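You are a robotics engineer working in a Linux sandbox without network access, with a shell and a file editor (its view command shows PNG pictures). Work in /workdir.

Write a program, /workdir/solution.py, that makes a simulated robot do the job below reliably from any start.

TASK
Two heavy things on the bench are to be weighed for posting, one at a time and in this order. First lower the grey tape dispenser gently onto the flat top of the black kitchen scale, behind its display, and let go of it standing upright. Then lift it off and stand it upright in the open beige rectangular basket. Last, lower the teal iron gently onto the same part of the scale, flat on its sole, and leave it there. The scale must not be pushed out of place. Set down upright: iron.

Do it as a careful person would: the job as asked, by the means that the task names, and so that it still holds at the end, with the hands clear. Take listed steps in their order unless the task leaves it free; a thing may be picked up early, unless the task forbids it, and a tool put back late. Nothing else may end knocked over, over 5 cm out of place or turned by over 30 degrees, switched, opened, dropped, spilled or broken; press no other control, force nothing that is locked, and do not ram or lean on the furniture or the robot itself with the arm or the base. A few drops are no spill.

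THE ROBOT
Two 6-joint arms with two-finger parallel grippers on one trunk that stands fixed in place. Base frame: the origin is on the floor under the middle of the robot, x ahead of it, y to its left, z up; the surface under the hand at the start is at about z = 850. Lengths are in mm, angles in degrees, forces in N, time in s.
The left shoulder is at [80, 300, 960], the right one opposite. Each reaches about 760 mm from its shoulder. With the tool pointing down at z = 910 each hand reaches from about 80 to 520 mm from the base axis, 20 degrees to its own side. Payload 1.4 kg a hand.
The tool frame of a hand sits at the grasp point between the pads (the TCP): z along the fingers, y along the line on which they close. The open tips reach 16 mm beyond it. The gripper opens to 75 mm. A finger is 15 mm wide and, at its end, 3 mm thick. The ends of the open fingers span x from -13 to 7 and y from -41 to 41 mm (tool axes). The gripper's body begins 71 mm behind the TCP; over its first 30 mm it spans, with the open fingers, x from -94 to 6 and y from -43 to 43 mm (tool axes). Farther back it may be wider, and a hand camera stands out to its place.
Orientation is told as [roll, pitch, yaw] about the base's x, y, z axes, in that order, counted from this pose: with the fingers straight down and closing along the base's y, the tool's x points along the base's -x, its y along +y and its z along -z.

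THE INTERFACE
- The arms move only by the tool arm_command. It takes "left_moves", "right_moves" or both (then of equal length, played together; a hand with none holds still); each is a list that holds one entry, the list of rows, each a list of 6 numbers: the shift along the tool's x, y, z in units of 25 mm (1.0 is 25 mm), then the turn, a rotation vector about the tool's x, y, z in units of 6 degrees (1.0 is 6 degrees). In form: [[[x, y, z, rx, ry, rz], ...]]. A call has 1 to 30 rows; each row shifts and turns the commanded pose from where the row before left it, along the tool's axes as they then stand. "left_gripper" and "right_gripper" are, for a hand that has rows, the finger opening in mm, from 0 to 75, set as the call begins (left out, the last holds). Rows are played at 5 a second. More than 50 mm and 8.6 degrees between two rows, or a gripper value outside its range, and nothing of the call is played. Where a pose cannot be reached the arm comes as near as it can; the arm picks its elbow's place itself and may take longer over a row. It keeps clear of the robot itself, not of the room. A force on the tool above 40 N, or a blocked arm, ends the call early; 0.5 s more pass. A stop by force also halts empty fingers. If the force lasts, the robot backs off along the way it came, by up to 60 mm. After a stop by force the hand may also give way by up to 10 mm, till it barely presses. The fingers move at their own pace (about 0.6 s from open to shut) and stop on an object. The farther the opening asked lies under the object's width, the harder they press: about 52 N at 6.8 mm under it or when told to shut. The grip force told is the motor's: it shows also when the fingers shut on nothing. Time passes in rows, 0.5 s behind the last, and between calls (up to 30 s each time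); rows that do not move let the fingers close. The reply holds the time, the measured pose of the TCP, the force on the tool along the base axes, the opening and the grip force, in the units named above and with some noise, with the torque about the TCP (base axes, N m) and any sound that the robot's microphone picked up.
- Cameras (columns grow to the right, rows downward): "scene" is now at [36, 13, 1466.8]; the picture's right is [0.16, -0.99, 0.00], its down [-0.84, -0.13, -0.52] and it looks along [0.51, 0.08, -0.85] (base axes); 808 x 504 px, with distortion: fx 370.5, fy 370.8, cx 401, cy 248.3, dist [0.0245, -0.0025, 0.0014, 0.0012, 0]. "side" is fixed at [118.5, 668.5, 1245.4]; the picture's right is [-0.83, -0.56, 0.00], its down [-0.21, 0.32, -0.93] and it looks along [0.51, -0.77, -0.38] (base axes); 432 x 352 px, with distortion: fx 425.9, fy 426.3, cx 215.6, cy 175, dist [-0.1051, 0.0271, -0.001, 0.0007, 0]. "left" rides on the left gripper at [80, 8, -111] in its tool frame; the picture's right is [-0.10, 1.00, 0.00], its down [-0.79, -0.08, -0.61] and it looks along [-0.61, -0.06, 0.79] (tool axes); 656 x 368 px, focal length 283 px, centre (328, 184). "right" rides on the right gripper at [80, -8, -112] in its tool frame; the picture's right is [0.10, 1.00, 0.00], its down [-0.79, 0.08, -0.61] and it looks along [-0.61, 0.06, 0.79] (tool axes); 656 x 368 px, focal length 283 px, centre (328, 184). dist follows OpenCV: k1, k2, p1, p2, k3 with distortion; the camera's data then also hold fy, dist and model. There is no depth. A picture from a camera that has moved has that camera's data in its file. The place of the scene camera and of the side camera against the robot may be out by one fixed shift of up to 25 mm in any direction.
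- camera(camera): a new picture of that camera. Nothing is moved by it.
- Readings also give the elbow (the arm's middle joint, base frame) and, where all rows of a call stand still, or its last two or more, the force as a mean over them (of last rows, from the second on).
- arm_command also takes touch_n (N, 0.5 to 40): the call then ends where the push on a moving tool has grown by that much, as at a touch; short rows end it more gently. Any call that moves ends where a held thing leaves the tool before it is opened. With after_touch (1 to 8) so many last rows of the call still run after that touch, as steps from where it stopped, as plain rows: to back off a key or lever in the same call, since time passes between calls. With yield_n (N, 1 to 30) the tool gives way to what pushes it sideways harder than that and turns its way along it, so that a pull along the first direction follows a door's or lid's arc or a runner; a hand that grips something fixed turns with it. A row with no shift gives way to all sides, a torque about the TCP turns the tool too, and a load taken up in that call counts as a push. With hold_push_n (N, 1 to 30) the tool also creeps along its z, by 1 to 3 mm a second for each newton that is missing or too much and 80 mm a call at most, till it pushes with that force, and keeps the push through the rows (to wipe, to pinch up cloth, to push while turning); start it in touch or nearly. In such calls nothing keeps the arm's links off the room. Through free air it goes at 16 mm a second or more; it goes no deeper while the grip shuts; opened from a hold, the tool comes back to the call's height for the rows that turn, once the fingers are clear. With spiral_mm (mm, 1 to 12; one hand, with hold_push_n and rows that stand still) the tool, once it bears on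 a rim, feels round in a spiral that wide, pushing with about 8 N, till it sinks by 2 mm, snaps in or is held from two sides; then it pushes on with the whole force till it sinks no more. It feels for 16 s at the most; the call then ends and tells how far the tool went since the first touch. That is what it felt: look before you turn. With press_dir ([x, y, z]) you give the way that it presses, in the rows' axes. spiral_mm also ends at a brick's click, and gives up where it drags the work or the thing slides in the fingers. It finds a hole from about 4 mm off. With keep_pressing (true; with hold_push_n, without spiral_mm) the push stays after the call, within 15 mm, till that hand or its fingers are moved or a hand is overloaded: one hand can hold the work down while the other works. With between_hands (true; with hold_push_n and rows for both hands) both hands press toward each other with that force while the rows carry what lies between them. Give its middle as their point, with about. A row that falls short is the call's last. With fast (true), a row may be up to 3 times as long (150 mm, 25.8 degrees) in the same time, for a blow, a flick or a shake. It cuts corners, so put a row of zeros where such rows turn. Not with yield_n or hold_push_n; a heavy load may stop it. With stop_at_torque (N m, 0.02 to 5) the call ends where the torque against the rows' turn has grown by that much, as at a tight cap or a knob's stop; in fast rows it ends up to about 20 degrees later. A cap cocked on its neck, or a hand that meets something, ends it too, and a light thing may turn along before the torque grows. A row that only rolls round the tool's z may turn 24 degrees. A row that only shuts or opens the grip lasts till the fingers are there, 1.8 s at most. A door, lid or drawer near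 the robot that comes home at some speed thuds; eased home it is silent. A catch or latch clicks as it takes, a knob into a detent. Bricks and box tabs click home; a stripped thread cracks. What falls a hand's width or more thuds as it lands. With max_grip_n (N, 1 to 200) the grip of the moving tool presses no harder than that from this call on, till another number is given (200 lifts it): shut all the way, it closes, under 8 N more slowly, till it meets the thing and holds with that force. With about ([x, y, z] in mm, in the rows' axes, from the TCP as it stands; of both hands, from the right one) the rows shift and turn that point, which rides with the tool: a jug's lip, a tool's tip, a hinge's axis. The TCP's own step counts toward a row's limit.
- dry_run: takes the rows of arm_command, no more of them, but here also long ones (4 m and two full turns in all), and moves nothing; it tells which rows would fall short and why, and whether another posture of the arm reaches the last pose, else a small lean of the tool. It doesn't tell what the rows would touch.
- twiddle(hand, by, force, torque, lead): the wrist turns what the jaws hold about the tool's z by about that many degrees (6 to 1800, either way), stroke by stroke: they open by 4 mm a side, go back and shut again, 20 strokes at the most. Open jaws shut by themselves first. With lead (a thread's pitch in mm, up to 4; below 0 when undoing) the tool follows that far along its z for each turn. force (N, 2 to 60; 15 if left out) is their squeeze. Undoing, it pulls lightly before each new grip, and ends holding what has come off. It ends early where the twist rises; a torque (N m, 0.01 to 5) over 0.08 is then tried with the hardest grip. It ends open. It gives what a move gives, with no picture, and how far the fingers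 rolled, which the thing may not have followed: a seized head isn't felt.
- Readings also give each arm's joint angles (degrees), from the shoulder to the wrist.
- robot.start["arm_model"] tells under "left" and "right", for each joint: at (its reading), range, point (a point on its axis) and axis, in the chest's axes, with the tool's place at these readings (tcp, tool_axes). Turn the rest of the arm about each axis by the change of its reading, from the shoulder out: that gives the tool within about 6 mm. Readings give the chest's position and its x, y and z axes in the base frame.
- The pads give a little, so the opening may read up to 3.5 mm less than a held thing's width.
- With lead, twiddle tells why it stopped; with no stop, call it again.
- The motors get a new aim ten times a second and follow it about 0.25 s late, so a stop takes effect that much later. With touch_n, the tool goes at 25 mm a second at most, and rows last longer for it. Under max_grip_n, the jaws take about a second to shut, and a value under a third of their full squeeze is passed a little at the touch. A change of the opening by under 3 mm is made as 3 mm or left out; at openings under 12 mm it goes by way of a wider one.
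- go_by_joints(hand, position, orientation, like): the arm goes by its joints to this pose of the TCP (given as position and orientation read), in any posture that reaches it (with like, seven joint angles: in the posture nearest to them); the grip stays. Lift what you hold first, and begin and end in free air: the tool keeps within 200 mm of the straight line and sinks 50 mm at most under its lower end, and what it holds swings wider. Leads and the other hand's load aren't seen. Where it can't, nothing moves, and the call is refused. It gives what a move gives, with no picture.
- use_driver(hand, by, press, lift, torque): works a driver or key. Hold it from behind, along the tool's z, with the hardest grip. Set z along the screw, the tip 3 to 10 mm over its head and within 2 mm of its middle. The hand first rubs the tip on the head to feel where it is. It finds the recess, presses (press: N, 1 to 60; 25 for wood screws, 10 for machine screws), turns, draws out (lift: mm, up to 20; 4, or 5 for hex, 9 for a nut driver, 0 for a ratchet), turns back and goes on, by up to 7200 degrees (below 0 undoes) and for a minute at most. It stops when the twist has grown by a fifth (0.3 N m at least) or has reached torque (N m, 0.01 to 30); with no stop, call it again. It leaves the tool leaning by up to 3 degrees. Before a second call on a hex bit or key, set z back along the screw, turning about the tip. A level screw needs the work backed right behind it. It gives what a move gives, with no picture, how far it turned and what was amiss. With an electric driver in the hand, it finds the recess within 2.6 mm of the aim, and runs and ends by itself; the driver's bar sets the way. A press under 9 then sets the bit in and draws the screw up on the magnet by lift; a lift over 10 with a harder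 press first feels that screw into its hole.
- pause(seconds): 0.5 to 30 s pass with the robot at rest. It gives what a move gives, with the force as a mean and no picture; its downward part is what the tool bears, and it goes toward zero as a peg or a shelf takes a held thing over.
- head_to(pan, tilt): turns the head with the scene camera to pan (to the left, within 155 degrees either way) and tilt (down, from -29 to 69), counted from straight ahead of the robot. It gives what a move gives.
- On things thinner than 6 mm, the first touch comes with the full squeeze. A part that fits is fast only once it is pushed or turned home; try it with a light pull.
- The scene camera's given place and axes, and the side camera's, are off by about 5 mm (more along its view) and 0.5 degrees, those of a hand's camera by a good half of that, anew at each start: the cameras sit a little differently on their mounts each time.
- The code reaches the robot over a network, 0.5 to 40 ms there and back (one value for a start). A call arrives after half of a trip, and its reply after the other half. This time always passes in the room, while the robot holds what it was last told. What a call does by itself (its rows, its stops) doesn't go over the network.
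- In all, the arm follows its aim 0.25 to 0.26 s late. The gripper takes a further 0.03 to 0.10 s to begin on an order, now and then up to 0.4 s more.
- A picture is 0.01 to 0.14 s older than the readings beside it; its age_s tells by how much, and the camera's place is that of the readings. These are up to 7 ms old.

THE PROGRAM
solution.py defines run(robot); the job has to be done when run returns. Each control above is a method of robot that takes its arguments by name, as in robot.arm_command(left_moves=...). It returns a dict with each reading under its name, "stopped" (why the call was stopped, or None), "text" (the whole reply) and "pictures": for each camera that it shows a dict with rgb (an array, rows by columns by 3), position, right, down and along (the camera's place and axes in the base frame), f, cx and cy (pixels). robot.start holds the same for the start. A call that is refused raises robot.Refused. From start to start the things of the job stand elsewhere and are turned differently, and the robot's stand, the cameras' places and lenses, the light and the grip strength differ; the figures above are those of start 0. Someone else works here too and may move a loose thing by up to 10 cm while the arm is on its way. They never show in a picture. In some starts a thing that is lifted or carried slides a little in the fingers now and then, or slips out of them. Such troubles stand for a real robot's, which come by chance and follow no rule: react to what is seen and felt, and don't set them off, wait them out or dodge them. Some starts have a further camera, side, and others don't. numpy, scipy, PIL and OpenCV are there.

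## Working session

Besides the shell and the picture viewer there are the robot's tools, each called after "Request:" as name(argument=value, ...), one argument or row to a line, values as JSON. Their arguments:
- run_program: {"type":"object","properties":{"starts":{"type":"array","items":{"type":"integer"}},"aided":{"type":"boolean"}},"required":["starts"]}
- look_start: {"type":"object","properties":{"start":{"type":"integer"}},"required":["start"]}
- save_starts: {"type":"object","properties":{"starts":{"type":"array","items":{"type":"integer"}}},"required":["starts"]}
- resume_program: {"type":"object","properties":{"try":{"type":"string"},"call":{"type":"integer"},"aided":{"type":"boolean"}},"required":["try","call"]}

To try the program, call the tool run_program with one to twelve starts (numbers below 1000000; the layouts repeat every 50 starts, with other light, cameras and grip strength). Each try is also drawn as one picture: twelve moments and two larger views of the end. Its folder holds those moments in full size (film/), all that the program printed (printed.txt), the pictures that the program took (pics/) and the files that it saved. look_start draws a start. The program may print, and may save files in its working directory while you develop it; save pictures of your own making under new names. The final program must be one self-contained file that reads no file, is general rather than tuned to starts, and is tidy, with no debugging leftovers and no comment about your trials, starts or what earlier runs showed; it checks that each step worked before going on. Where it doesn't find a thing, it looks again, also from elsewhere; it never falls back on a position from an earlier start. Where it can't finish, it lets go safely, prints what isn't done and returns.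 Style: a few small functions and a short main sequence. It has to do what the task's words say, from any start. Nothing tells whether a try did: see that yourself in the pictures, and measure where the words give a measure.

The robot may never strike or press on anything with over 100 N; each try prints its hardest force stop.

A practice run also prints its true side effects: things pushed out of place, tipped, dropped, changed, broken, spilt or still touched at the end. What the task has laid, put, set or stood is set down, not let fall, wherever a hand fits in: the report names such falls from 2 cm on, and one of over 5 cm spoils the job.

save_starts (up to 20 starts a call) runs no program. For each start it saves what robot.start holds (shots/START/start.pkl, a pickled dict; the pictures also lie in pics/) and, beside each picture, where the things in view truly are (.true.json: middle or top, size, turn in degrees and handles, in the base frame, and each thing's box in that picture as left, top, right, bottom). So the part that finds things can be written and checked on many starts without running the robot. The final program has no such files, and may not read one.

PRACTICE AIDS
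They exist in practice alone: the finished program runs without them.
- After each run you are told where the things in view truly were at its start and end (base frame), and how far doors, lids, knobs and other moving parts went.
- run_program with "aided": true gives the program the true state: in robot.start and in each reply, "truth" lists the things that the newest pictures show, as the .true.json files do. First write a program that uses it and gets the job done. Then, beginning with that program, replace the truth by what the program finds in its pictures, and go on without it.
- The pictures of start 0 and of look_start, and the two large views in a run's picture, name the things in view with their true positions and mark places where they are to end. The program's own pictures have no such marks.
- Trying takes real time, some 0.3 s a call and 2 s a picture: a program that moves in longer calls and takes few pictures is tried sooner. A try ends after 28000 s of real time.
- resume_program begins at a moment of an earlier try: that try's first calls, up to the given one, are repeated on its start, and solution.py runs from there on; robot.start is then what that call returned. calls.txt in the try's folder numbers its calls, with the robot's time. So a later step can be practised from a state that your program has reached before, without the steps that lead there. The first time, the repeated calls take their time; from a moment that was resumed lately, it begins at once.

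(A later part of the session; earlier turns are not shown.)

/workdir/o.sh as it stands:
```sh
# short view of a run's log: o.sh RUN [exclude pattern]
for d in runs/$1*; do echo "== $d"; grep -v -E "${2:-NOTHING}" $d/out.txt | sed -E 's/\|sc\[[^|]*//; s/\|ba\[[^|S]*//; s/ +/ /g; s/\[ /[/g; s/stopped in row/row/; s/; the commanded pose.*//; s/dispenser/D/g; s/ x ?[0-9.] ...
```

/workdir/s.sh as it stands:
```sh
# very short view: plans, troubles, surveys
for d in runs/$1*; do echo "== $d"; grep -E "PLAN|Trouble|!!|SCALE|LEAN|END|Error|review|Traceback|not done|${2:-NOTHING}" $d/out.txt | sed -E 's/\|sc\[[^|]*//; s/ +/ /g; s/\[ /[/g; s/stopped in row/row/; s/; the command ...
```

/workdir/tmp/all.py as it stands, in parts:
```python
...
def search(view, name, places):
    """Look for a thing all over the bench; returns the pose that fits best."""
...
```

Request:
run_program(
  starts=[50,52,54,55,56,58,59,60],
  aided=true,
)

```text
start 50: the program ran to its end; ended at 264 s after 154 calls; force stops 0; side effects: none; picture: runs/037_start50/film.png
truly, at the start (base frame, mm): tape dispenser middle [423.0, 173.0, 886.0], turned 81.0 degrees; kitchen scale pan top [528.0, -50.0, 868.0], turned -90.0 degrees; scrap basket top [715.0, 171.0, 856.0], turned -174.0 degrees; iron middle [642.0, -385.0, 926.0], turned 78.0 degrees; felt square middle [492.0, 388.0, 851.0], its own corners [[400.0, 498.0, 851.0], [381.0, 302.0, 851.0], [578.0, 282.0, 852.0], [598.0, 478.0, 851.0]], 100% lying open; kitchen scale tare button middle [424.0, -105.0, 869.0], slid to -0.0 (shut 0.0, open 2.0); iron heat dial middle [645.0, -370.0, 929.0], turned to 0.0 degrees (shut 0.0, open 270.0); kitchen scale middle [510.0, -50.0, 859.0], turned -90.0 degrees;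 scrap basket middle [715.0, 171.0, 885.0], turned -174.0 degrees; linen square middle [765.0, 386.0, 851.0], its own corners [[656.0, 483.0, 852.0], [665.0, 288.0, 851.0], [862.0, 296.0, 853.0], [853.0, 490.0, 853.0]], 100% lying open; tailors chalk drawer middle [586.0, -3.0, 688.0], slid to 0.0 (shut 0.0, open 382.0); drum carder crank middle [596.0, 670.0, 996.0], turned to 0.0 degrees (shut 0.0, open 360.0); foil board middle [220.0, -700.0, 852.0], turned -180.0 degrees
truly, at the end (base frame, mm): tape dispenser middle [720.0, 175.0, 892.0], turned -176.0 degrees; scrap basket top [715.0, 171.0, 856.0], turned -175.0 degrees; iron middle [532.0, -48.0, 944.0], turned 96.0 degrees; foil board middle [220.0, -700.0, 852.0], turned -180.0 degrees; embossing mill crank middle [100.0, -783.0, 1001.0], turned to 0.0 degrees (shut 0.0, open 1080.0); felt square middle [492.0, 388.0, 851.0], its own corners [[400.0, 498.0, 851.0], [381.0, 302.0, 851.0], [578.0, 282.0, 852.0], [598.0, 478.0, 851.0]], 100% lying open; drum carder crank middle [596.0, 670.0, 996.0], turned to 0.0 degrees (shut 0.0, open 360.0); embossing mill bed middle [200.0, -900.0, 885.0], slid to 0.0 (shut 0.0, open 200.0); embossing mill pattern roll middle [100.0, -900.0, 916.0], turned to 0.0 degrees (shut 0.0, open 360.0)
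truly, parts that move: kitchen scale tare button slides from 0 (shut) to 2 (open) mm: -0 at the start, -0 to -0 on the way, -0 at the end; iron heat dial turns from 0 (shut) to 270 (open) degrees: 0 at the start, 0 to 0.5 on the way, 0 at the end; tailors chalk drawer slides from 0 (shut) to 382 (open) mm: 0 at the start, 0 to 0 on the way, 0 at the end; drum carder crank turns from 0 (shut) to 360 (open) degrees: 0 at the start, 0 to 0 on the way, 0 at the end; drum carder drum turns from 0 (shut) to 360 (open) degrees: 0 at the start, 0 to 0 on the way, 0 at the end; embossing mill bed slides from 0 (shut) to 200 (open) mm: 0 at the start, 0 to 0 on the way, 0 at the end; embossing mill crank turns from 0 (shut) to 1080 (open) degrees: 0 at the start, 0 to 0 on the way, 0 at the end; embossing mill pattern roll turns from 0 (shut) to 360 (open) degrees: 0 at the start, 0 to 0 on the way, 0 at the end

start 52: the program ran to its end; ended at 288 s after 180 calls; force stops 0; side effects: none; picture: runs/037_start52/film.png
truly, at the start (base frame, mm): tape dispenser middle [388.0, 248.0, 886.0], turned -46.0 degrees; kitchen scale pan top [478.0, 0.0, 868.0], turned -90.0 degrees; scrap basket top [717.0, 173.0, 856.0], turned -102.0 degrees; iron middle [640.0, -273.0, 926.0], turned -54.0 degrees; felt square middle [442.0, 438.0, 851.0], its own corners [[350.0, 548.0, 851.0], [331.0, 352.0, 851.0], [528.0, 332.0, 852.0], [548.0, 528.0, 851.0]], 100% lying open; kitchen scale tare button middle [374.0, -55.0, 869.0], slid to -0.0 (shut 0.0, open 2.0); iron heat dial middle [649.0, -285.0, 929.0], turned to 0.0 degrees (shut 0.0, open 270.0); drum carder crank middle [546.0, 720.0, 996.0], turned to 0.0 degrees (shut 0.0, open 360.0); kitchen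 scale middle [460.0, 0.0, 859.0], turned -90.0 degrees; drum carder drum middle [650.0, 720.0, 960.0], turned to 0.0 degrees (shut 0.0, open 360.0); wool feed board middle [470.0, 920.0, 862.0], turned -90.0 degrees; linen square middle [715.0, 436.0, 851.0], its own corners [[606.0, 533.0, 852.0], [615.0, 338.0, 851.0], [812.0, 346.0, 853.0], [803.0, 540.0, 853.0]], 100% lying open; foil board middle [170.0, -650.0, 852.0], turned -180.0 degrees; tailors chalk drawer middle [536.0, 47.0, 688.0], slid to 0.0 (shut 0.0, open 382.0)
truly, at the end (base frame, mm): tape dispenser middle [720.0, 157.0, 892.0], turned 166.0 degrees; kitchen scale pan top [478.0, 0.0, 868.0], turned -90.0 degrees; iron middle [485.0, 8.0, 944.0], turned 69.0 degrees; foil board middle [170.0, -650.0, 852.0], turned -180.0 degrees; embossing mill crank middle [50.0, -733.0, 1001.0], turned to 0.0 degrees (shut 0.0, open 1080.0); felt square middle [442.0, 438.0, 851.0], its own corners [[350.0, 548.0, 851.0], [331.0, 352.0, 851.0], [528.0, 332.0, 852.0], [548.0, 528.0, 851.0]], 100% lying open; drum carder crank middle [546.0, 720.0, 996.0], turned to 0.0 degrees (shut 0.0, open 360.0); embossing mill bed middle [150.0, -850.0, 885.0], slid to 0.0 (shut 0.0, open 200.0); foil board middle [-70.0, -650.0, 852.0], turned -180.0 degrees; embossing mill pattern roll middle [50.0, -850.0, 916.0], turned to 0.0 degrees (shut 0.0, open 360.0)
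truly, parts that move: kitchen scale tare button slides from 0 (shut) to 2 (open) mm: -0 at the start, -0 to -0 on the way, -0 at the end; iron heat dial turns from 0 (shut) to 270 (open) degrees: 0 at the start, 0 to 0 on the way, 0 at the end; drum carder crank turns from 0 (shut) to 360 (open) degrees: 0 at the start, 0 to 0 on the way, 0 at the end; drum carder drum turns from 0 (shut) to 360 (open) degrees: 0 at the start, 0 to 0 on the way, 0 at the end; tailors chalk drawer slides from 0 (shut) to 382 (open) mm: 0 at the start, 0 to 0 on the way, 0 at the end; embossing mill crank turns from 0 (shut) to 1080 (open) degrees: 0 at the start, 0 to 0 on the way, 0 at the end; embossing mill bed slides from 0 (shut) to 200 (open) mm: 0 at the start, 0 to 0 on the way, 0 at the end; embossing mill pattern roll turns from 0 (shut) to 360 (open) degrees: 0 at the start, 0 to 0 on the way, 0 at the end

start 54: the program ran to its end; ended at 234 s after 155 calls; force stops 0; side effects: none; picture: runs/037_start54/film.png
truly, at the start (base frame, mm): tape dispenser middle [373.0, 195.0, 886.0], turned -132.0 degrees; kitchen scale pan top [478.0, -50.0, 868.0], turned -90.0 degrees; scrap basket top [717.0, 124.0, 856.0], turned -148.0 degrees; iron middle [564.0, -334.0, 926.0], turned 75.0 degrees; felt square middle [442.0, 388.0, 851.0], its own corners [[350.0, 498.0, 851.0], [331.0, 302.0, 851.0], [528.0, 282.0, 852.0], [548.0, 478.0, 851.0]], 100% lying open; iron heat dial middle [568.0, -320.0, 929.0], turned to 0.0 degrees (shut 0.0, open 270.0); kitchen scale tare button middle [374.0, -105.0, 869.0], slid to -0.0 (shut 0.0, open 2.0); kitchen scale middle [460.0, -50.0, 859.0], turned -90.0 degrees; tailors chalk drawer middle [536.0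, -3.0, 688.0], slid to 0.0 (shut 0.0, open 382.0); linen square middle [715.0, 386.0, 851.0], its own corners [[606.0, 483.0, 852.0], [615.0, 288.0, 851.0], [812.0, 296.0, 853.0], [803.0, 490.0, 853.0]], 100% lying open; scrap basket middle [717.0, 124.0, 885.0], turned -148.0 degrees
truly, at the end (base frame, mm): tape dispenser middle [725.0, 117.0, 892.0], turned -173.0 degrees; kitchen scale pan top [478.0, -50.0, 868.0], turned -90.0 degrees; scrap basket top [717.0, 124.0, 856.0], turned -148.0 degrees; iron middle [475.0, -47.0, 944.0], turned 100.0 degrees; foil board middle [170.0, -700.0, 852.0], turned -180.0 degrees; felt square middle [442.0, 388.0, 851.0], its own corners [[350.0, 498.0, 851.0], [331.0, 302.0, 851.0], [528.0, 282.0, 852.0], [548.0, 478.0, 851.0]], 100% lying open; drum carder crank middle [546.0, 670.0, 996.0], turned to 0.0 degrees (shut 0.0, open 360.0); foil board middle [-70.0, -700.0, 852.0], turned -180.0 degrees; embossing mill bed middle [150.0, -900.0, 885.0], slid to 0.0 (shut 0.0, open 200.0); drum carder drum middle [650.0, 670.0, 960.0], turned to 0.0 degrees (shut 0.0, open 360.0)
truly, parts that move: iron heat dial turns from 0 (shut) to 270 (open) degrees: 0 at the start, 0 to 0 on the way, 0 at the end; kitchen scale tare button slides from 0 (shut) to 2 (open) mm: -0 at the start, -0 to -0 on the way, -0 at the end; tailors chalk drawer slides from 0 (shut) to 382 (open) mm: 0 at the start, 0 to 0 on the way, 0 at the end; drum carder crank turns from 0 (shut) to 360 (open) degrees: 0 at the start, 0 to 0 on the way, 0 at the end; drum carder drum turns from 0 (shut) to 360 (open) degrees: 0 at the start, 0 to 0 on the way, 0 at the end; embossing mill bed slides from 0 (shut) to 200 (open) mm: 0 at the start, 0 to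 0 on the way, 0 at the end; big beads drawer slides from 0 (shut) to 382 (open) mm: 0 at the start, 0 to 0 on the way, 0 at the end

start 55: the program ran to its end; ended at 356 s after 196 calls; force stops 0; side effects: none; picture: runs/037_start55/film.png
truly, at the start (base frame, mm): tape dispenser middle [360.0, 115.0, 886.0], turned 84.0 degrees; kitchen scale pan top [478.0, -100.0, 868.0], turned -90.0 degrees; scrap basket top [675.0, 92.0, 856.0], turned -88.0 degrees; iron middle [593.0, -438.0, 926.0], turned -14.0 degrees; felt square middle [442.0, 338.0, 851.0], its own corners [[350.0, 448.0, 851.0], [331.0, 252.0, 851.0], [528.0, 232.0, 852.0], [548.0, 428.0, 851.0]], 100% lying open; kitchen scale tare button middle [374.0, -155.0, 869.0], slid to -0.0 (shut 0.0, open 2.0); kitchen scale middle [460.0, -100.0, 859.0], turned -90.0 degrees; iron heat dial middle [608.0, -442.0, 929.0], turned to 0.0 degrees (shut 0.0, open 270.0); linen square middle [715.0, 336.0, 851.0], its own corners [[606.0, 433.0, 852.0], [615.0, 238.0, 851.0], [812.0, 246.0, 853.0], [803.0, 440.0, 853.0]], 100% lying open; tailors chalk drawer middle [536.0, -53.0, 688.0], slid to 0.0 (shut 0.0, open 382.0); scrap basket middle [675.0, 92.0, 885.0], turned -88.0 degrees; drum carder crank middle [546.0, 620.0, 996.0], turned to 0.0 degrees (shut 0.0, open 360.0); drum carder drum middle [650.0, 620.0, 960.0], turned to 0.0 degrees (shut 0.0, open 360.0)
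truly, at the end (base frame, mm): tape dispenser middle [685.0, 95.0, 892.0], turned 116.0 degrees; kitchen scale pan top [478.0, -100.0, 868.0], turned -90.0 degrees; scrap basket top [675.0, 92.0, 856.0], turned -88.0 degrees; iron middle [483.0, -112.0, 944.0], turned 87.0 degrees; drum carder crank middle [546.0, 620.0, 996.0], turned to 0.0 degrees (shut 0.0, open 360.0); foil board middle [170.0, -750.0, 852.0], turned -180.0 degrees; felt square middle [442.0, 338.0, 851.0], its own corners [[350.0, 448.0, 851.0], [331.0, 252.0, 851.0], [528.0, 232.0, 852.0], [548.0, 428.0, 851.0]], 100% lying open; embossing mill crank middle [50.0, -833.0, 1001.0], turned to 0.0 degrees (shut 0.0, open 1080.0); kitchen scale tare button middle [374.0, -155.0, 869.0], slid to -0.0 (shut 0.0, open 2.0); drum carder drum middle [650.0, 620.0, 960.0], turned to 0.0 degrees (shut 0.0, open 360.0)
truly, parts that move: kitchen scale tare button slides from 0 (shut) to 2 (open) mm: -0 at the start, -0 to -0 on the way, -0 at the end; iron heat dial turns from 0 (shut) to 270 (open) degrees: 0 at the start, 0 to 0 on the way, 0 at the end; tailors chalk drawer slides from 0 (shut) to 382 (open) mm: 0 at the start, 0 to 0 on the way, 0 at the end; drum carder crank turns from 0 (shut) to 360 (open) degrees: 0 at the start, 0 to 0 on the way, 0 at the end; drum carder drum turns from 0 (shut) to 360 (open) degrees: 0 at the start, 0 to 0 on the way, 0 at the end; embossing mill crank turns from 0 (shut) to 1080 (open) degrees: 0 at the start, 0 to 0 on the way, 0 at the end; big beads drawer slides from 0 (shut) to 382 (open) mm: 0 at the start, 0 to 0 on the way, 0 at the end

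start 56: the program ran to its end; ended at 250 s after 169 calls; force stops 0; side effects: none; picture: runs/037_start56/film.png
truly, at the start (base frame, mm): tape dispenser middle [383.0, 255.0, 886.0], turned 136.0 degrees; kitchen scale pan top [478.0, 0.0, 868.0], turned -90.0 degrees; scrap basket top [769.0, 171.0, 856.0], turned 105.0 degrees; iron middle [620.0, -230.0, 926.0], turned 2.0 degrees; felt square middle [442.0, 438.0, 851.0], its own corners [[350.0, 548.0, 851.0], [331.0, 352.0, 851.0], [528.0, 332.0, 852.0], [548.0, 528.0, 851.0]], 100% lying open; kitchen scale tare button middle [374.0, -55.0, 869.0], slid to -0.0 (shut 0.0, open 2.0); iron heat dial middle [635.0, -230.0, 929.0], turned to 0.0 degrees (shut 0.0, open 270.0); linen square middle [715.0, 436.0, 851.0], its own corners [[606.0, 533.0, 852.0], [615.0, 338.0, 851.0], [812.0, 346.0, 853.0], [803.0, 540.0, 853.0]], 100% lying open; scrap basket middle [769.0, 171.0, 885.0], turned 105.0 degrees; kitchen scale middle [460.0, 0.0, 859.0], turned -90.0 degrees; tailors chalk drawer middle [536.0, 47.0, 688.0], slid to 0.0 (shut 0.0, open 382.0); foil board middle [170.0, -650.0, 852.0], turned -180.0 degrees; drum carder crank middle [546.0, 720.0, 996.0], turned to 0.0 degrees (shut 0.0, open 360.0); big beads drawer middle [536.0, 47.0, 510.0], slid to 0.0 (shut 0.0, open 382.0)
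truly, at the end (base frame, mm): tape dispenser middle [768.0, 172.0, 892.0], turned 142.0 degrees; kitchen scale pan top [478.0, 0.0, 868.0], turned -90.0 degrees; scrap basket top [769.0, 171.0, 856.0], turned 104.0 degrees; iron middle [474.0, 8.0, 944.0], turned 84.0 degrees; foil board middle [170.0, -650.0, 852.0], turned -180.0 degrees; felt square middle [442.0, 438.0, 851.0], its own corners [[350.0, 548.0, 851.0], [331.0, 352.0, 851.0], [528.0, 332.0, 852.0], [548.0, 528.0, 851.0]], 100% lying open; drum carder crank middle [546.0, 720.0, 996.0], turned to 0.0 degrees (shut 0.0, open 360.0); embossing mill bed middle [150.0, -850.0, 885.0], slid to 0.0 (shut 0.0, open 200.0); embossing mill pattern roll middle [50.0, -850.0, 916.0], turned to 0.0 degrees (shut 0.0, open 360.0)
truly, parts that move: kitchen scale tare button slides from 0 (shut) to 2 (open) mm: -0 at the start, -0 to -0 on the way, -0 at the end; iron heat dial turns from 0 (shut) to 270 (open) degrees: 0 at the start, 0 to 0 on the way, 0 at the end; tailors chalk drawer slides from 0 (shut) to 382 (open) mm: 0 at the start, 0 to 0 on the way, 0 at the end; drum carder crank turns from 0 (shut) to 360 (open) degrees: 0 at the start, 0 to 0 on the way, 0 at the end; big beads drawer slides from 0 (shut) to 382 (open) mm: 0 at the start, 0 to 0 on the way, 0 at the end; embossing mill bed slides from 0 (shut) to 200 (open) mm: 0 at the start, 0 to 0 on the way, 0 at the end; embossing mill pattern roll turns from 0 (shut) to 360 (open) degrees: 0 at the start, 0 to 0 on the way, 0 at the end; drum carder drum turns from 0 (shut) to 360 (open) degrees: 0 at the start, 0 to 0 on the way, 0 at the end

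start 58: the program ran to its end; ended at 245 s after 159 calls; force stops 0; side effects: none; picture: runs/037_start58/film.png
truly, at the start (base frame, mm): tape dispenser middle [435.0, 243.0, 886.0], turned 132.0 degrees; kitchen scale pan top [478.0, 0.0, 868.0], turned -90.0 degrees; scrap basket top [710.0, 120.0, 856.0], turned 113.0 degrees; iron middle [542.0, -292.0, 926.0], turned 146.0 degrees; felt square middle [442.0, 438.0, 851.0], its own corners [[350.0, 548.0, 851.0], [331.0, 352.0, 851.0], [528.0, 332.0, 852.0], [548.0, 528.0, 851.0]], 100% lying open; iron heat dial middle [530.0, -284.0, 929.0], turned to 0.0 degrees (shut 0.0, open 270.0); kitchen scale tare button middle [374.0, -55.0, 869.0], slid to -0.0 (shut 0.0, open 2.0); kitchen scale middle [460.0, 0.0, 859.0], turned -90.0 degrees; tailors chalk drawer middle [536.0, 47.0, 688.0], slid to 0.0 (shut 0.0, open 382.0); linen square middle [715.0, 436.0, 851.0], its own corners [[606.0, 533.0, 852.0], [615.0, 338.0, 851.0], [812.0, 346.0, 853.0], [803.0, 540.0, 853.0]], 100% lying open; scrap basket middle [710.0, 120.0, 885.0], turned 113.0 degrees
truly, at the end (base frame, mm): tape dispenser middle [717.0, 125.0, 892.0], turned 126.0 degrees; scrap basket top [710.0, 120.0, 856.0], turned 113.0 degrees; iron middle [471.0, -3.0, 944.0], turned -95.0 degrees; foil board middle [170.0, -650.0, 852.0], turned -180.0 degrees; felt square middle [442.0, 438.0, 851.0], its own corners [[350.0, 548.0, 851.0], [331.0, 352.0, 851.0], [528.0, 332.0, 852.0], [548.0, 528.0, 851.0]], 100% lying open; drum carder crank middle [546.0, 720.0, 996.0], turned to 0.0 degrees (shut 0.0, open 360.0); embossing mill bed middle [150.0, -850.0, 885.0], slid to 0.0 (shut 0.0, open 200.0);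 embossing mill pattern roll middle [50.0, -850.0, 916.0], turned to 0.0 degrees (shut 0.0, open 360.0)
truly, parts that move: iron heat dial turns from 0 (shut) to 270 (open) degrees: 0 at the start, 0 to 0 on the way, 0 at the end; kitchen scale tare button slides from 0 (shut) to 2 (open) mm: -0 at the start, -0 to -0 on the way, -0 at the end; tailors chalk drawer slides from 0 (shut) to 382 (open) mm: 0 at the start, 0 to 0 on the way, 0 at the end; drum carder crank turns from 0 (shut) to 360 (open) degrees: 0 at the start, 0 to 0 on the way, 0 at the end; embossing mill bed slides from 0 (shut) to 200 (open) mm: 0 at the start, 0 to 0 on the way, 0 at the end; big beads drawer slides from 0 (shut) to 382 (open) mm: 0 at the start, 0 to 0 on the way, 0 at the end; drum carder drum turns from 0 (shut) to 360 (open) degrees: 0 at the start, 0 to 0 on the way, 0 at the end; embossing mill crank turns from 0 (shut) to 1080 (open) degrees: 0 at the start, 0 to 0 on the way, 0 at the end

start 59: the program ran to its end; ended at 276 s after 155 calls; force stops 0; side effects: none; picture: runs/037_start59/film.png
truly, at the start (base frame, mm): tape dispenser middle [376.0, 120.0, 886.0], turned 73.0 degrees; kitchen scale pan top [478.0, -100.0, 868.0], turned -90.0 degrees; scrap basket top [727.0, 112.0, 856.0], turned 166.0 degrees; iron middle [469.0, -377.0, 926.0], turned -93.0 degrees; felt square middle [442.0, 338.0, 851.0], its own corners [[350.0, 448.0, 851.0], [331.0, 252.0, 851.0], [528.0, 232.0, 852.0], [548.0, 428.0, 851.0]], 100% lying open; kitchen scale tare button middle [374.0, -155.0, 869.0], slid to -0.0 (shut 0.0, open 2.0); kitchen scale middle [460.0, -100.0, 859.0], turned -90.0 degrees; linen square middle [715.0, 336.0, 851.0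], its own corners [[606.0, 433.0, 852.0], [615.0, 238.0, 851.0], [812.0, 246.0, 853.0], [803.0, 440.0, 853.0]], 100% lying open; drum carder crank middle [546.0, 620.0, 996.0], turned to 0.0 degrees (shut 0.0, open 360.0); scrap basket middle [727.0, 112.0, 885.0], turned 166.0 degrees; tailors chalk drawer middle [536.0, -53.0, 688.0], slid to 0.0 (shut 0.0, open 382.0); drum carder drum middle [650.0, 620.0, 960.0], turned to 0.0 degrees (shut 0.0, open 360.0)
truly, at the end (base frame, mm): tape dispenser middle [734.0, 109.0, 892.0], turned 165.0 degrees; kitchen scale pan top [478.0, -100.0, 868.0], turned -90.0 degrees; iron middle [476.0, -91.0, 944.0], turned -90.0 degrees; drum carder crank middle [546.0, 620.0, 996.0], turned to 0.0 degrees (shut 0.0, open 360.0); felt square middle [442.0, 338.0, 851.0], its own corners [[350.0, 448.0, 851.0], [331.0, 252.0, 851.0], [528.0, 232.0, 852.0], [548.0, 428.0, 851.0]], 100% lying open; foil board middle [170.0, -750.0, 852.0], turned -180.0 degrees; drum carder drum middle [650.0, 620.0, 960.0], turned to 0.0 degrees (shut 0.0, open 360.0); kitchen scale tare button middle [374.0, -155.0, 869.0], slid to -0.0 (shut 0.0, open 2.0); wool feed board middle [470.0, 820.0, 862.0], turned -90.0 degrees
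truly, parts that move: kitchen scale tare button slides from 0 (shut) to 2 (open) mm: -0 at the start, -0 to -0 on the way, -0 at the end; drum carder crank turns from 0 (shut) to 360 (open) degrees: 0 at the start, 0 to 0 on the way, 0 at the end; tailors chalk drawer slides from 0 (shut) to 382 (open) mm: 0 at the start, 0 to 0 on the way, 0 at the end; drum carder drum turns from 0 (shut) to 360 (open) degrees: 0 at the start, 0 to 0 on the way, 0 at the end; iron heat dial turns from 0 (shut) to 270 (open) degrees: 0 at the start, 0 to 0 on the way, 0 at the end; embossing mill crank turns from 0 (shut) to 1080 (open) degrees: 0 at the start, 0 to 0 on the way, 0 at the end; big beads drawer slides from 0 (shut) to 382 (open) mm: 0 at the start, 0 to 0 on the way, 0 at the end

start 60: the program ran to its end; ended at 273 s after 164 calls; force stops 0; side effects: none; picture: runs/037_start60/film.png
truly, at the start (base frame, mm): tape dispenser middle [424.0, 66.0, 886.0], turned -148.0 degrees; kitchen scale pan top [528.0, -150.0, 868.0], turned -90.0 degrees; scrap basket top [685.0, 78.0, 856.0], turned -2.0 degrees; iron middle [450.0, -429.0, 926.0], turned 152.0 degrees; felt square middle [492.0, 288.0, 851.0], its own corners [[400.0, 398.0, 851.0], [381.0, 202.0, 851.0], [578.0, 182.0, 852.0], [598.0, 378.0, 851.0]], 100% lying open; kitchen scale tare button middle [424.0, -205.0, 869.0], slid to -0.0 (shut 0.0, open 2.0); iron heat dial middle [437.0, -422.0, 929.0], turned to 0.0 degrees (shut 0.0, open 270.0); kitchen scale middle [510.0, -150.0, 859.0], turned -90.0 degrees; tailors chalk drawer middle [586.0, -103.0, 688.0], slid to 0.0 (shut 0.0, open 382.0); scrap basket middle [685.0, 78.0, 885.0], turned -2.0 degrees; linen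 square middle [765.0, 286.0, 851.0], its own corners [[656.0, 383.0, 852.0], [665.0, 188.0, 851.0], [862.0, 196.0, 853.0], [853.0, 390.0, 853.0]], 100% lying open; drum carder drum middle [700.0, 570.0, 960.0], turned to 0.0 degrees (shut 0.0, open 360.0); big beads drawer middle [586.0, -103.0, 510.0], slid to 0.0 (shut 0.0, open 382.0)
truly, at the end (base frame, mm): tape dispenser middle [695.0, 75.0, 892.0], turned 177.0 degrees; kitchen scale pan top [528.0, -150.0, 868.0], turned -90.0 degrees; iron middle [528.0, -155.0, 944.0], turned -95.0 degrees; foil board middle [220.0, -800.0, 852.0], turned -180.0 degrees; drum carder crank middle [596.0, 570.0, 996.0], turned to 0.0 degrees (shut 0.0, open 360.0); embossing mill crank middle [100.0, -883.0, 1001.0], turned to 0.0 degrees (shut 0.0, open 1080.0); felt square middle [492.0, 288.0, 851.0], its own corners [[400.0, 398.0, 851.0], [381.0, 202.0, 851.0], [578.0, 182.0, 852.0], [598.0, 378.0, 851.0]], 100% lying open; kitchen scale tare button middle [424.0, -205.0, 869.0], slid to -0.0 (shut 0.0, open 2.0); wool feed board middle [520.0, 770.0, 862.0], turned -90.0 degrees
truly, parts that move: kitchen scale tare button slides from 0 (shut) to 2 (open) mm: -0 at the start, -0 to -0 on the way, -0 at the end; iron heat dial turns from 0 (shut) to 270 (open) degrees: 0 at the start, 0 to 0 on the way, 0 at the end; tailors chalk drawer slides from 0 (shut) to 382 (open) mm: 0 at the start, 0 to 0 on the way, 0 at the end; drum carder drum turns from 0 (shut) to 360 (open) degrees: 0 at the start, 0 to 0 on the way, 0 at the end; big beads drawer slides from 0 (shut) to 382 (open) mm: 0 at the start, 0 to 0 on the way, 0 at the end; drum carder crank turns from 0 (shut) to 360 (open) degrees: 0 at the start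, 0 to 0 on the way, 0 at the end; embossing mill crank turns from 0 (shut) to 1080 (open) degrees: 0 at the start, 0 to 0 on the way, 0 at the end
```

```bash
cd /workdir; sh s.sh 037 'Not done' | grep -v review
```

```text
== runs/037_start50
PLAN left D ['scale', 'basket'] 0.2 [10 0 23] 40 spot [18 0] 110
Trouble: the D is not where it was.
PLAN left D ['scale', 'basket'] 0.2 [10 0 23] 40 spot [18 0] 110
PLAN left D ['basket'] 0.19 [22 0 32] 53 spot [4 6] 180
PLAN right iron ['scale'] 0.28 [21.9 -2 126.7] 47 spot [18 -0] 95
END 264.4
== runs/037_start52
PLAN left D ['scale', 'basket'] 0.85 [2 0 22] 10 spot [18 -0] -150
PLAN left D ['basket'] 0.69 [16 0 27] 47 spot [-16 0] 90
PLAN right iron ['scale'] 0.25 [14.4 3 121.1] 51 spot [18 -0] 70
END 287.6
== runs/037_start54
PLAN left D ['scale', 'basket'] 0.63 [10 0 23] 30 spot [18 0] 180
PLAN left D ['basket'] 0.58 [34 0 67] 66 spot [0 -6] 156
PLAN right iron ['scale'] 0.09 [21.4 -1.5 125.2] 26 spot [18 -0] 100
END 234.4
== runs/037_start55
PLAN left D ['scale', 'basket'] 0.61 [10 0 23] 40 spot [18 0] 100
 !! 58.3 row 12 (left hand): the held thing left the tool
Trouble: the held thing left the tool.
Trouble: the D is not in the hand.
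 32 78.7 survey |ba[8 -4 0]-0 |ir[15 -12 0]1 |di[7 -13 10]1 LEAN7/8
PLAN left D ['scale', 'basket'] 0.65 [10 0 23] 40 spot [18 -0] 100
PLAN left D ['basket'] 0.63 [34 0 67] 66 spot [0 0] 24
 !! 179.2 stopped (left hand): the held thing left the tool
Trouble: the held thing left the tool.
Trouble: the D is not in the hand.
PLAN left D ['basket'] 0.59 [34 0 67] 66 spot [0 -6] 24
PLAN right iron ['scale'] 0.11 [13.3 0 120.5] 40 spot [18 0] 85
END 356.2
== runs/037_start56
PLAN left D ['scale', 'basket'] 0.78 [10 0 23] 30 spot [18 0] 125
PLAN left D ['basket'] 0.72 [34 0 67] 66 spot [0 0] 36
PLAN right iron ['scale'] 0.09 [13.3 0 120.5] 40 spot [18 0] 85
END 249.6
== runs/037_start58
PLAN left D ['scale', 'basket'] 0.59 [10 0 23] 30 spot [18 -0] 125
PLAN left D ['basket'] 0.56 [34 0 67] 66 spot [0 -6] 12
PLAN right iron ['scale'] 0.09 [15.9 1 120.8] 33 spot [18 0] -95
END 245.0
== runs/037_start59
PLAN left D ['scale', 'basket'] 0.23 [10 0 23] 40 spot [18 0] 90
Trouble: the D is not where it was.
PLAN left D ['scale', 'basket'] 0.18 [10 0 23] 40 spot [18 0] 95
PLAN left D ['basket'] 0.17 [22 0 32] 53 spot [-4 0] 0
PLAN right iron ['scale'] 0.05 [19.1 1.6 122.4] 16 spot [18 0] -90
END 275.9
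== runs/037_start60
PLAN left D ['scale', 'basket'] 0.32 [22 0 32] 53 spot [18 -0] 120
Trouble: the D is not where it was.
PLAN left D ['scale', 'basket'] 0.34 [16 0 27] 47 spot [18 0] 130
PLAN left D ['basket'] 0.18 [22 0 32] 53 spot [4 0] 180
PLAN right iron ['scale'] 0.11 [17 1.9 121.3] 28 spot [18 0] -95
END 272.6
```

View /workdir/runs/037_start55/film.png

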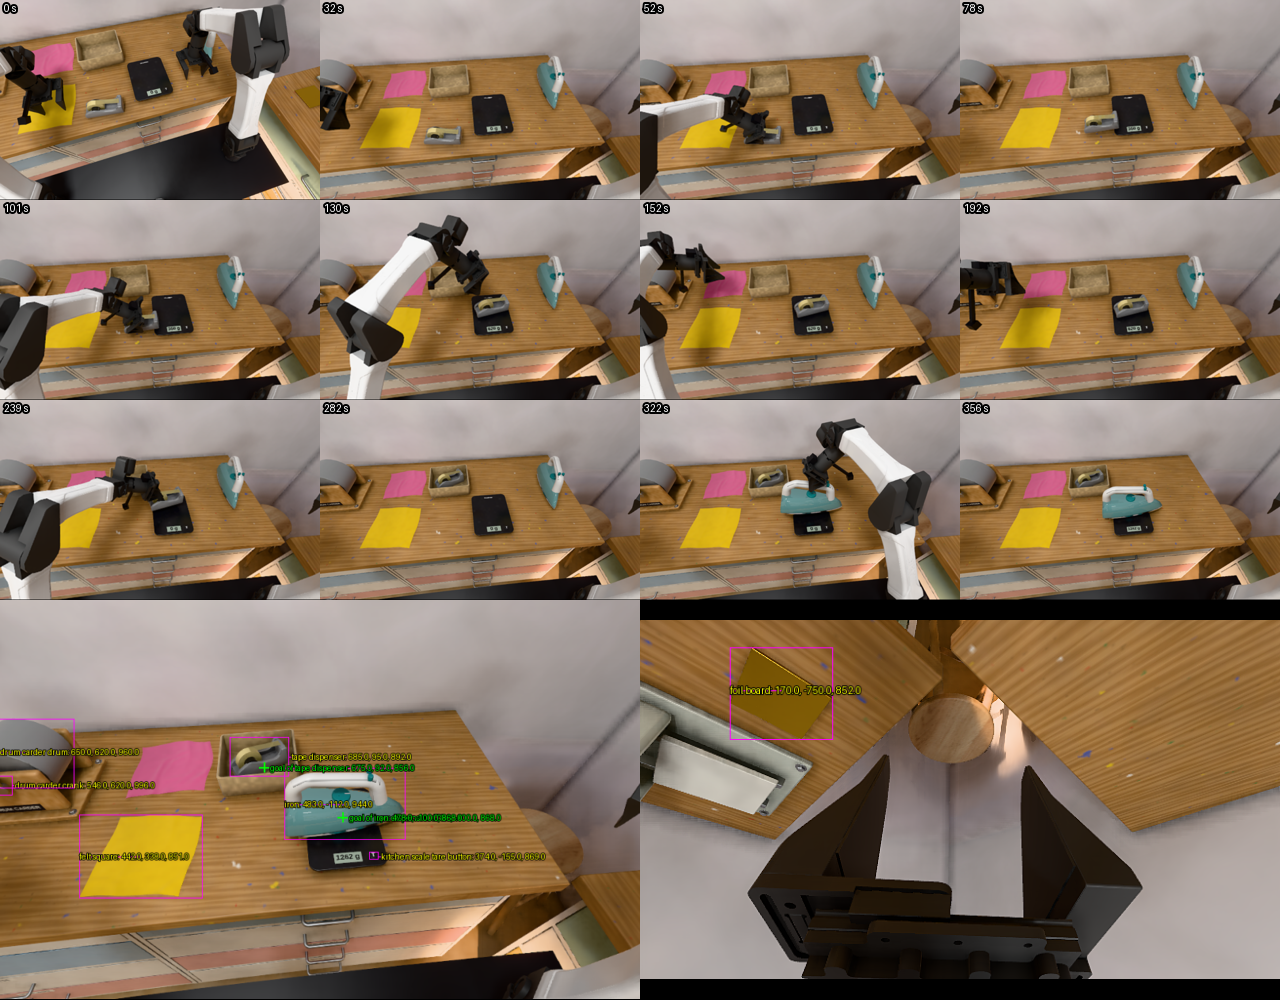

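```bash
cd /workdir; cat runs/037_start55/printed.txt | head; sh o.sh 037_start55 'examine|survey|review|PLAN' | cut -c1-120 | head -40
```

```text
== runs/037_start55
 18 49.5 held D m0.33 n330 w58 grip[11.2 -0.3 22.7] rot[0.1 4.6 0.3] seen sc0.3 ir0.3 |di[6 -3 -1]-0 z850 t0
 21 54.4 held D m0.33 n330 w58 grip[11.2 -0.3 23 ] rot[-0 0.5 0 ] seen sc0.7 ir0.3 |di[6 -4 4]-0 z891 t4
 !! 58.3 row 12 (left hand): the held thing left the tool
Trouble: the held thing left the tool.
Trouble: the D is not in the hand.
 24 60.2 relaxed off[0 0 0] [0 0 0]
 42 103.6 held D m0.34 n327 w58 grip[11.5 -0.5 22.5] rot[0.1 4.1 0.2] seen sc0.4 ir0.4 |di[7 -8 9]-0 z850 t8
 45 108.2 held D m0.35 n329 w58 grip[11 -0.7 22.9] rot[0 0.6 0.3] seen sc0.7 ir0.3 |di[5 -6 6]-0 z889 t5
 46 112.6 over off[-1.4 0.5 -1.2] [-0 0.4 0.1]
 47 112.6 held D m0.38 n328 w58 grip[10.9 -0.7 22.9] rot[-0.2 0.1 -0.2] seen sc0.7 ir0.5 |di[6 -7 6]-0 z889 t5
 48 115.5 near off[-0.5 -0.4 1 ] [0.1 0.2 0 ]
 49 118.2 touch off[-1 -0.5 3.6] [-0.5 -0.1 0.4]
 50 120.7 borne off[-0.3 0.5 -0.5] [-0.4 0 0.6]
 51 121.8 relaxed off[0 0 0] [-0 0 -0]
 73 173.6 held D m0.19 n265 w19 grip[34.5 -1.3 66.2] rot[0 0 -0] seen sc0.5 ir0.0 |di[5 -4 -2]-1 z868 t0
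 !! 179.2 stopped (left hand): the held thing left the tool
Trouble: the held thing left the tool.
Trouble: the D is not in the hand.
 81 180.4 relaxed off[0 0 0] [-0 -0 -0]
103 231.8 held D m0.15 n270 w19 grip[34.1 0.3 67 ] rot[-0 0 -0] seen sc0.5 ir0.0 |di[8 -5 -5]-1 z868 t0
111 237.7 held D m0.16 n268 w19 grip[34.1 0.3 67 ] rot[0 0 -0] seen sc0.6 ir0.3 |di[8 -4 -4]0 z896 t0
124 248.5 over off[-0.1 0.6 3.5] [0 -0.1 0.1]
125 248.5 held D m0.27 n284 w19 grip[37.3 -0.5 60.8] rot[0.8 1.6 0.3] seen ir0.4 |di[11 -10 13]-0 z939 t11
128 251.0 above off[-0.3 -0.4 1.3] [-0.1 -0.2 -0.1]
129 254.8 in off[-1.6 -0.6 -1.1] [-0.3 0.4 0 ]
130 257.1 near off[0.4 0.3 -1 ] [0.5 -0.1 -0.1]
131 259.8 touch off[1.5 0.5 2.1] [-0.4 -0.5 0.1]
132 262.4 borne off[1.1 -0.1 -0.7] [-0.4 -0.6 -0 ]
133 263.5 relaxed off[0 0 0] [0 -0 0]
150 302.1 held iron m0.36 n286 w29 grip[13.2 -1.8 124.3] rot[-0 -0 0] seen |ir[7 -8 0]1 z850 t0
159 308.4 held iron m0.36 n286 w29 grip[13.2 -1.8 124.3] rot[0 -0 -0] seen |ir[12 -8 12]1 z893 t3
171 321.6 over off[-1.8 -0.6 2.1] [-0.1 0.2 0.2]
172 321.6 held iron m0.36 n286 w29 grip[13.2 -1.8 124.3] rot[-0 0 -0] seen sc0.0 ba0.0 di0.3 |ir[-6 -4 13]-1 z882 t6
178 326.0 near off[0.6 0.2 0.5] [0.1 -0.9 -0.2]
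185 331.1 touch off[2.1 3.7 4.4] [1.6 -1.3 0.4]
186 333.6 borne off[-1.1 -0.7 -9.6] [-0.1 0.3 0.4]
187 334.8 relaxed off[0 0 0] [0 -0 -0]
END 356.2
```

```bash
cd /workdir; for d in runs/033* runs/037*; do echo -n "${d#runs/}: "; grep -E "held (dispenser|iron)" $d/out.txt | python3 -c "
import sys,re
o=[]
for l in sys.stdin:
    m=re.search(r'held (\w)\w+ +m([\d.]+).*rot\[([^]]*)\].*\|(?:di|ir)\[([^]]*)\]\S+ z(\d+) t(\d+)',l)
    if not m: continue
    r=[float(x) for x in m[3].split()]; e=m[4].split()
    first=int(m[5]) in (849,850,867,868)
    o.append(('| ' if first else '')+(f'{m[1]}{r[1]:+.0f}' if m[1]=='d' else 'i')+f'/t{m[6]}/e{e[2]}')
print(' '.join(o))"; done
```

```text
033_start1: | d+0/t0/e0 d-0/t0/e1 d+0/t1/e2 | d-1/t0/e1 d-0/t2/e4 d+1/t8/e14 | i/t0/e0 i/t2/e8 i/t4/e9
033_start12: | d-0/t0/e0 d-0/t1/e2 d-0/t2/e1 | d+2/t0/e-1 d+3/t2/e1 d-2/t4/e7 | d+0/t0/e2 d+0/t0/e2 d+1/t10/e16 | i/t0/e-2 i/t1/e2 i/t1/e-3
033_start16: | d+1/t0/e0 d+1/t1/e2 d-0/t1/e2 | d-0/t0/e2 d+0/t1/e3 d+0/t14/e19 | i/t0/e0 i/t0/e3 i/t0/e1
037_start50: | d+1/t0/e-4 d+0/t1/e-1 d-0/t1/e3 | d-2/t0/e2 d+1/t2/e5 d+1/t9/e15 | i/t0/e-2 i/t1/e5 i/t2/e1
037_start52: | d-0/t0/e-1 d+0/t1/e1 d+6/t7/e11 | d-1/t0/e2 d-0/t1/e4 d+5/t4/e6 | i/t0/e-1 i/t1/e5 i/t2/e12
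037_start54: | d+1/t0/e0 d-0/t1/e3 d+1/t1/e2 | d+0/t0/e2 d+1/t0/e3 d+0/t10/e15 | i/t0/e4 i/t2/e10 i/t2/e7
037_start55: | d+5/t0/e-1 d+0/t4/e4 | d+4/t8/e9 d+1/t5/e6 d+0/t5/e6 | d+0/t0/e-2 | d+0/t0/e-5 d+0/t0/e-4 d+2/t11/e13 | i/t0/e0 i/t3/e12 i/t6/e13
037_start56: | d+1/t0/e1 d+0/t1/e2 d+0/t1/e2 | d-0/t0/e2 d+0/t1/e3 d+1/t10/e13 | i/t0/e-2 i/t1/e2 i/t1/e2
037_start58: | d+1/t0/e0 d+0/t2/e2 d+0/t1/e3 | d-1/t1/e2 d+1/t1/e3 d+2/t11/e18 | i/t0/e0 i/t3/e8 i/t4/e8
037_start59: | d+1/t0/e0 d+2/t1/e1 d-2/t2/e4 | d+0/t0/e3 d-0/t0/e3 d+1/t10/e15 | i/t0/e-3 i/t1/e1 i/t2/e0
037_start60: | d-0/t0/e1 d-0/t1/e3 d+1/t1/e4 | d+0/t0/e2 d+0/t1/e3 d+0/t10/e14 | i/t0/e0 i/t3/e10 i/t5/e12
```

```bash
cd /workdir && ls && wc -l src/*.py && cat mk.sh && cat s.sh
```

```text
a1.py
a2.py
a3.py
a4.py
a5.py
a6.py
a7.py
a8.py
a9.py
b1.py
b2.py
b3.py
c1.py
c2.py
c3.py
c4.py
c5.py
calib.py
cstat.py
data.py
fr.py
fr2.py
hc.py
kin.py
lag.py
lag2.py
lag3.py
lag4.py
lag5.py
lag6.py
lg.py
lj.py
lj2.py
mk.sh
models.py
mont.py
o.sh
old
p1.py
p2.py
pics
runs
s.sh
shots
showc.py
solution.py
src
start0
t1.py
t2.py
t3.py
t4.py
t5.py
t6.py
tab.py
tmp
vis.py
vs.py
vw.py
x1.py
x2.py
x3.py
x4.py
x5.py
x6.py
x7.py
x8.py
xlib.py
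  167 src/arm.py
   36 src/cal.py
   30 src/dev.py
  161 src/geo.py
  292 src/job.py
  133 src/plan.py
  103 src/room.py
  225 src/see.py
   78 src/shapes.py
  143 src/track.py
   48 src/wrap.py
   32 src/x10.py
   11 src/x11.py
   40 src/x9.py
   66 src/xarm.py
 1565 total
cd /workdir/src
cat geo.py shapes.py room.py plan.py see.py track.py arm.py job.py | sed -E 's/^from (geo|shapes|room|plan|see|track|arm) import \*$/\n/' > /workdir/tmp/all.py
if [ "$1" = final ]; then grep -v '# DEBUG$' /workdir/tmp/all.py > /workdir/solution.py; else cat /workdir/tmp/all.py wrap.py $1 > /workdir/solution.py; fi
# very short view: plans, troubles, surveys
for d in runs/$1*; do echo "== $d"; grep -E "PLAN|Trouble|!!|SCALE|LEAN|END|Error|review|Traceback|not done|${2:-NOTHING}" $d/out.txt | sed -E 's/\|sc\[[^|]*//; s/ +/ /g; s/\[ /[/g; s/stopped in row/row/; s/; the commanded pose.*//; s/dispenser/D/g; s/ x ?[0-9.]+ d\[[^]]*\]//; s/\. / /g; s/\.\]/]/g' | cut -c1-130; done
```

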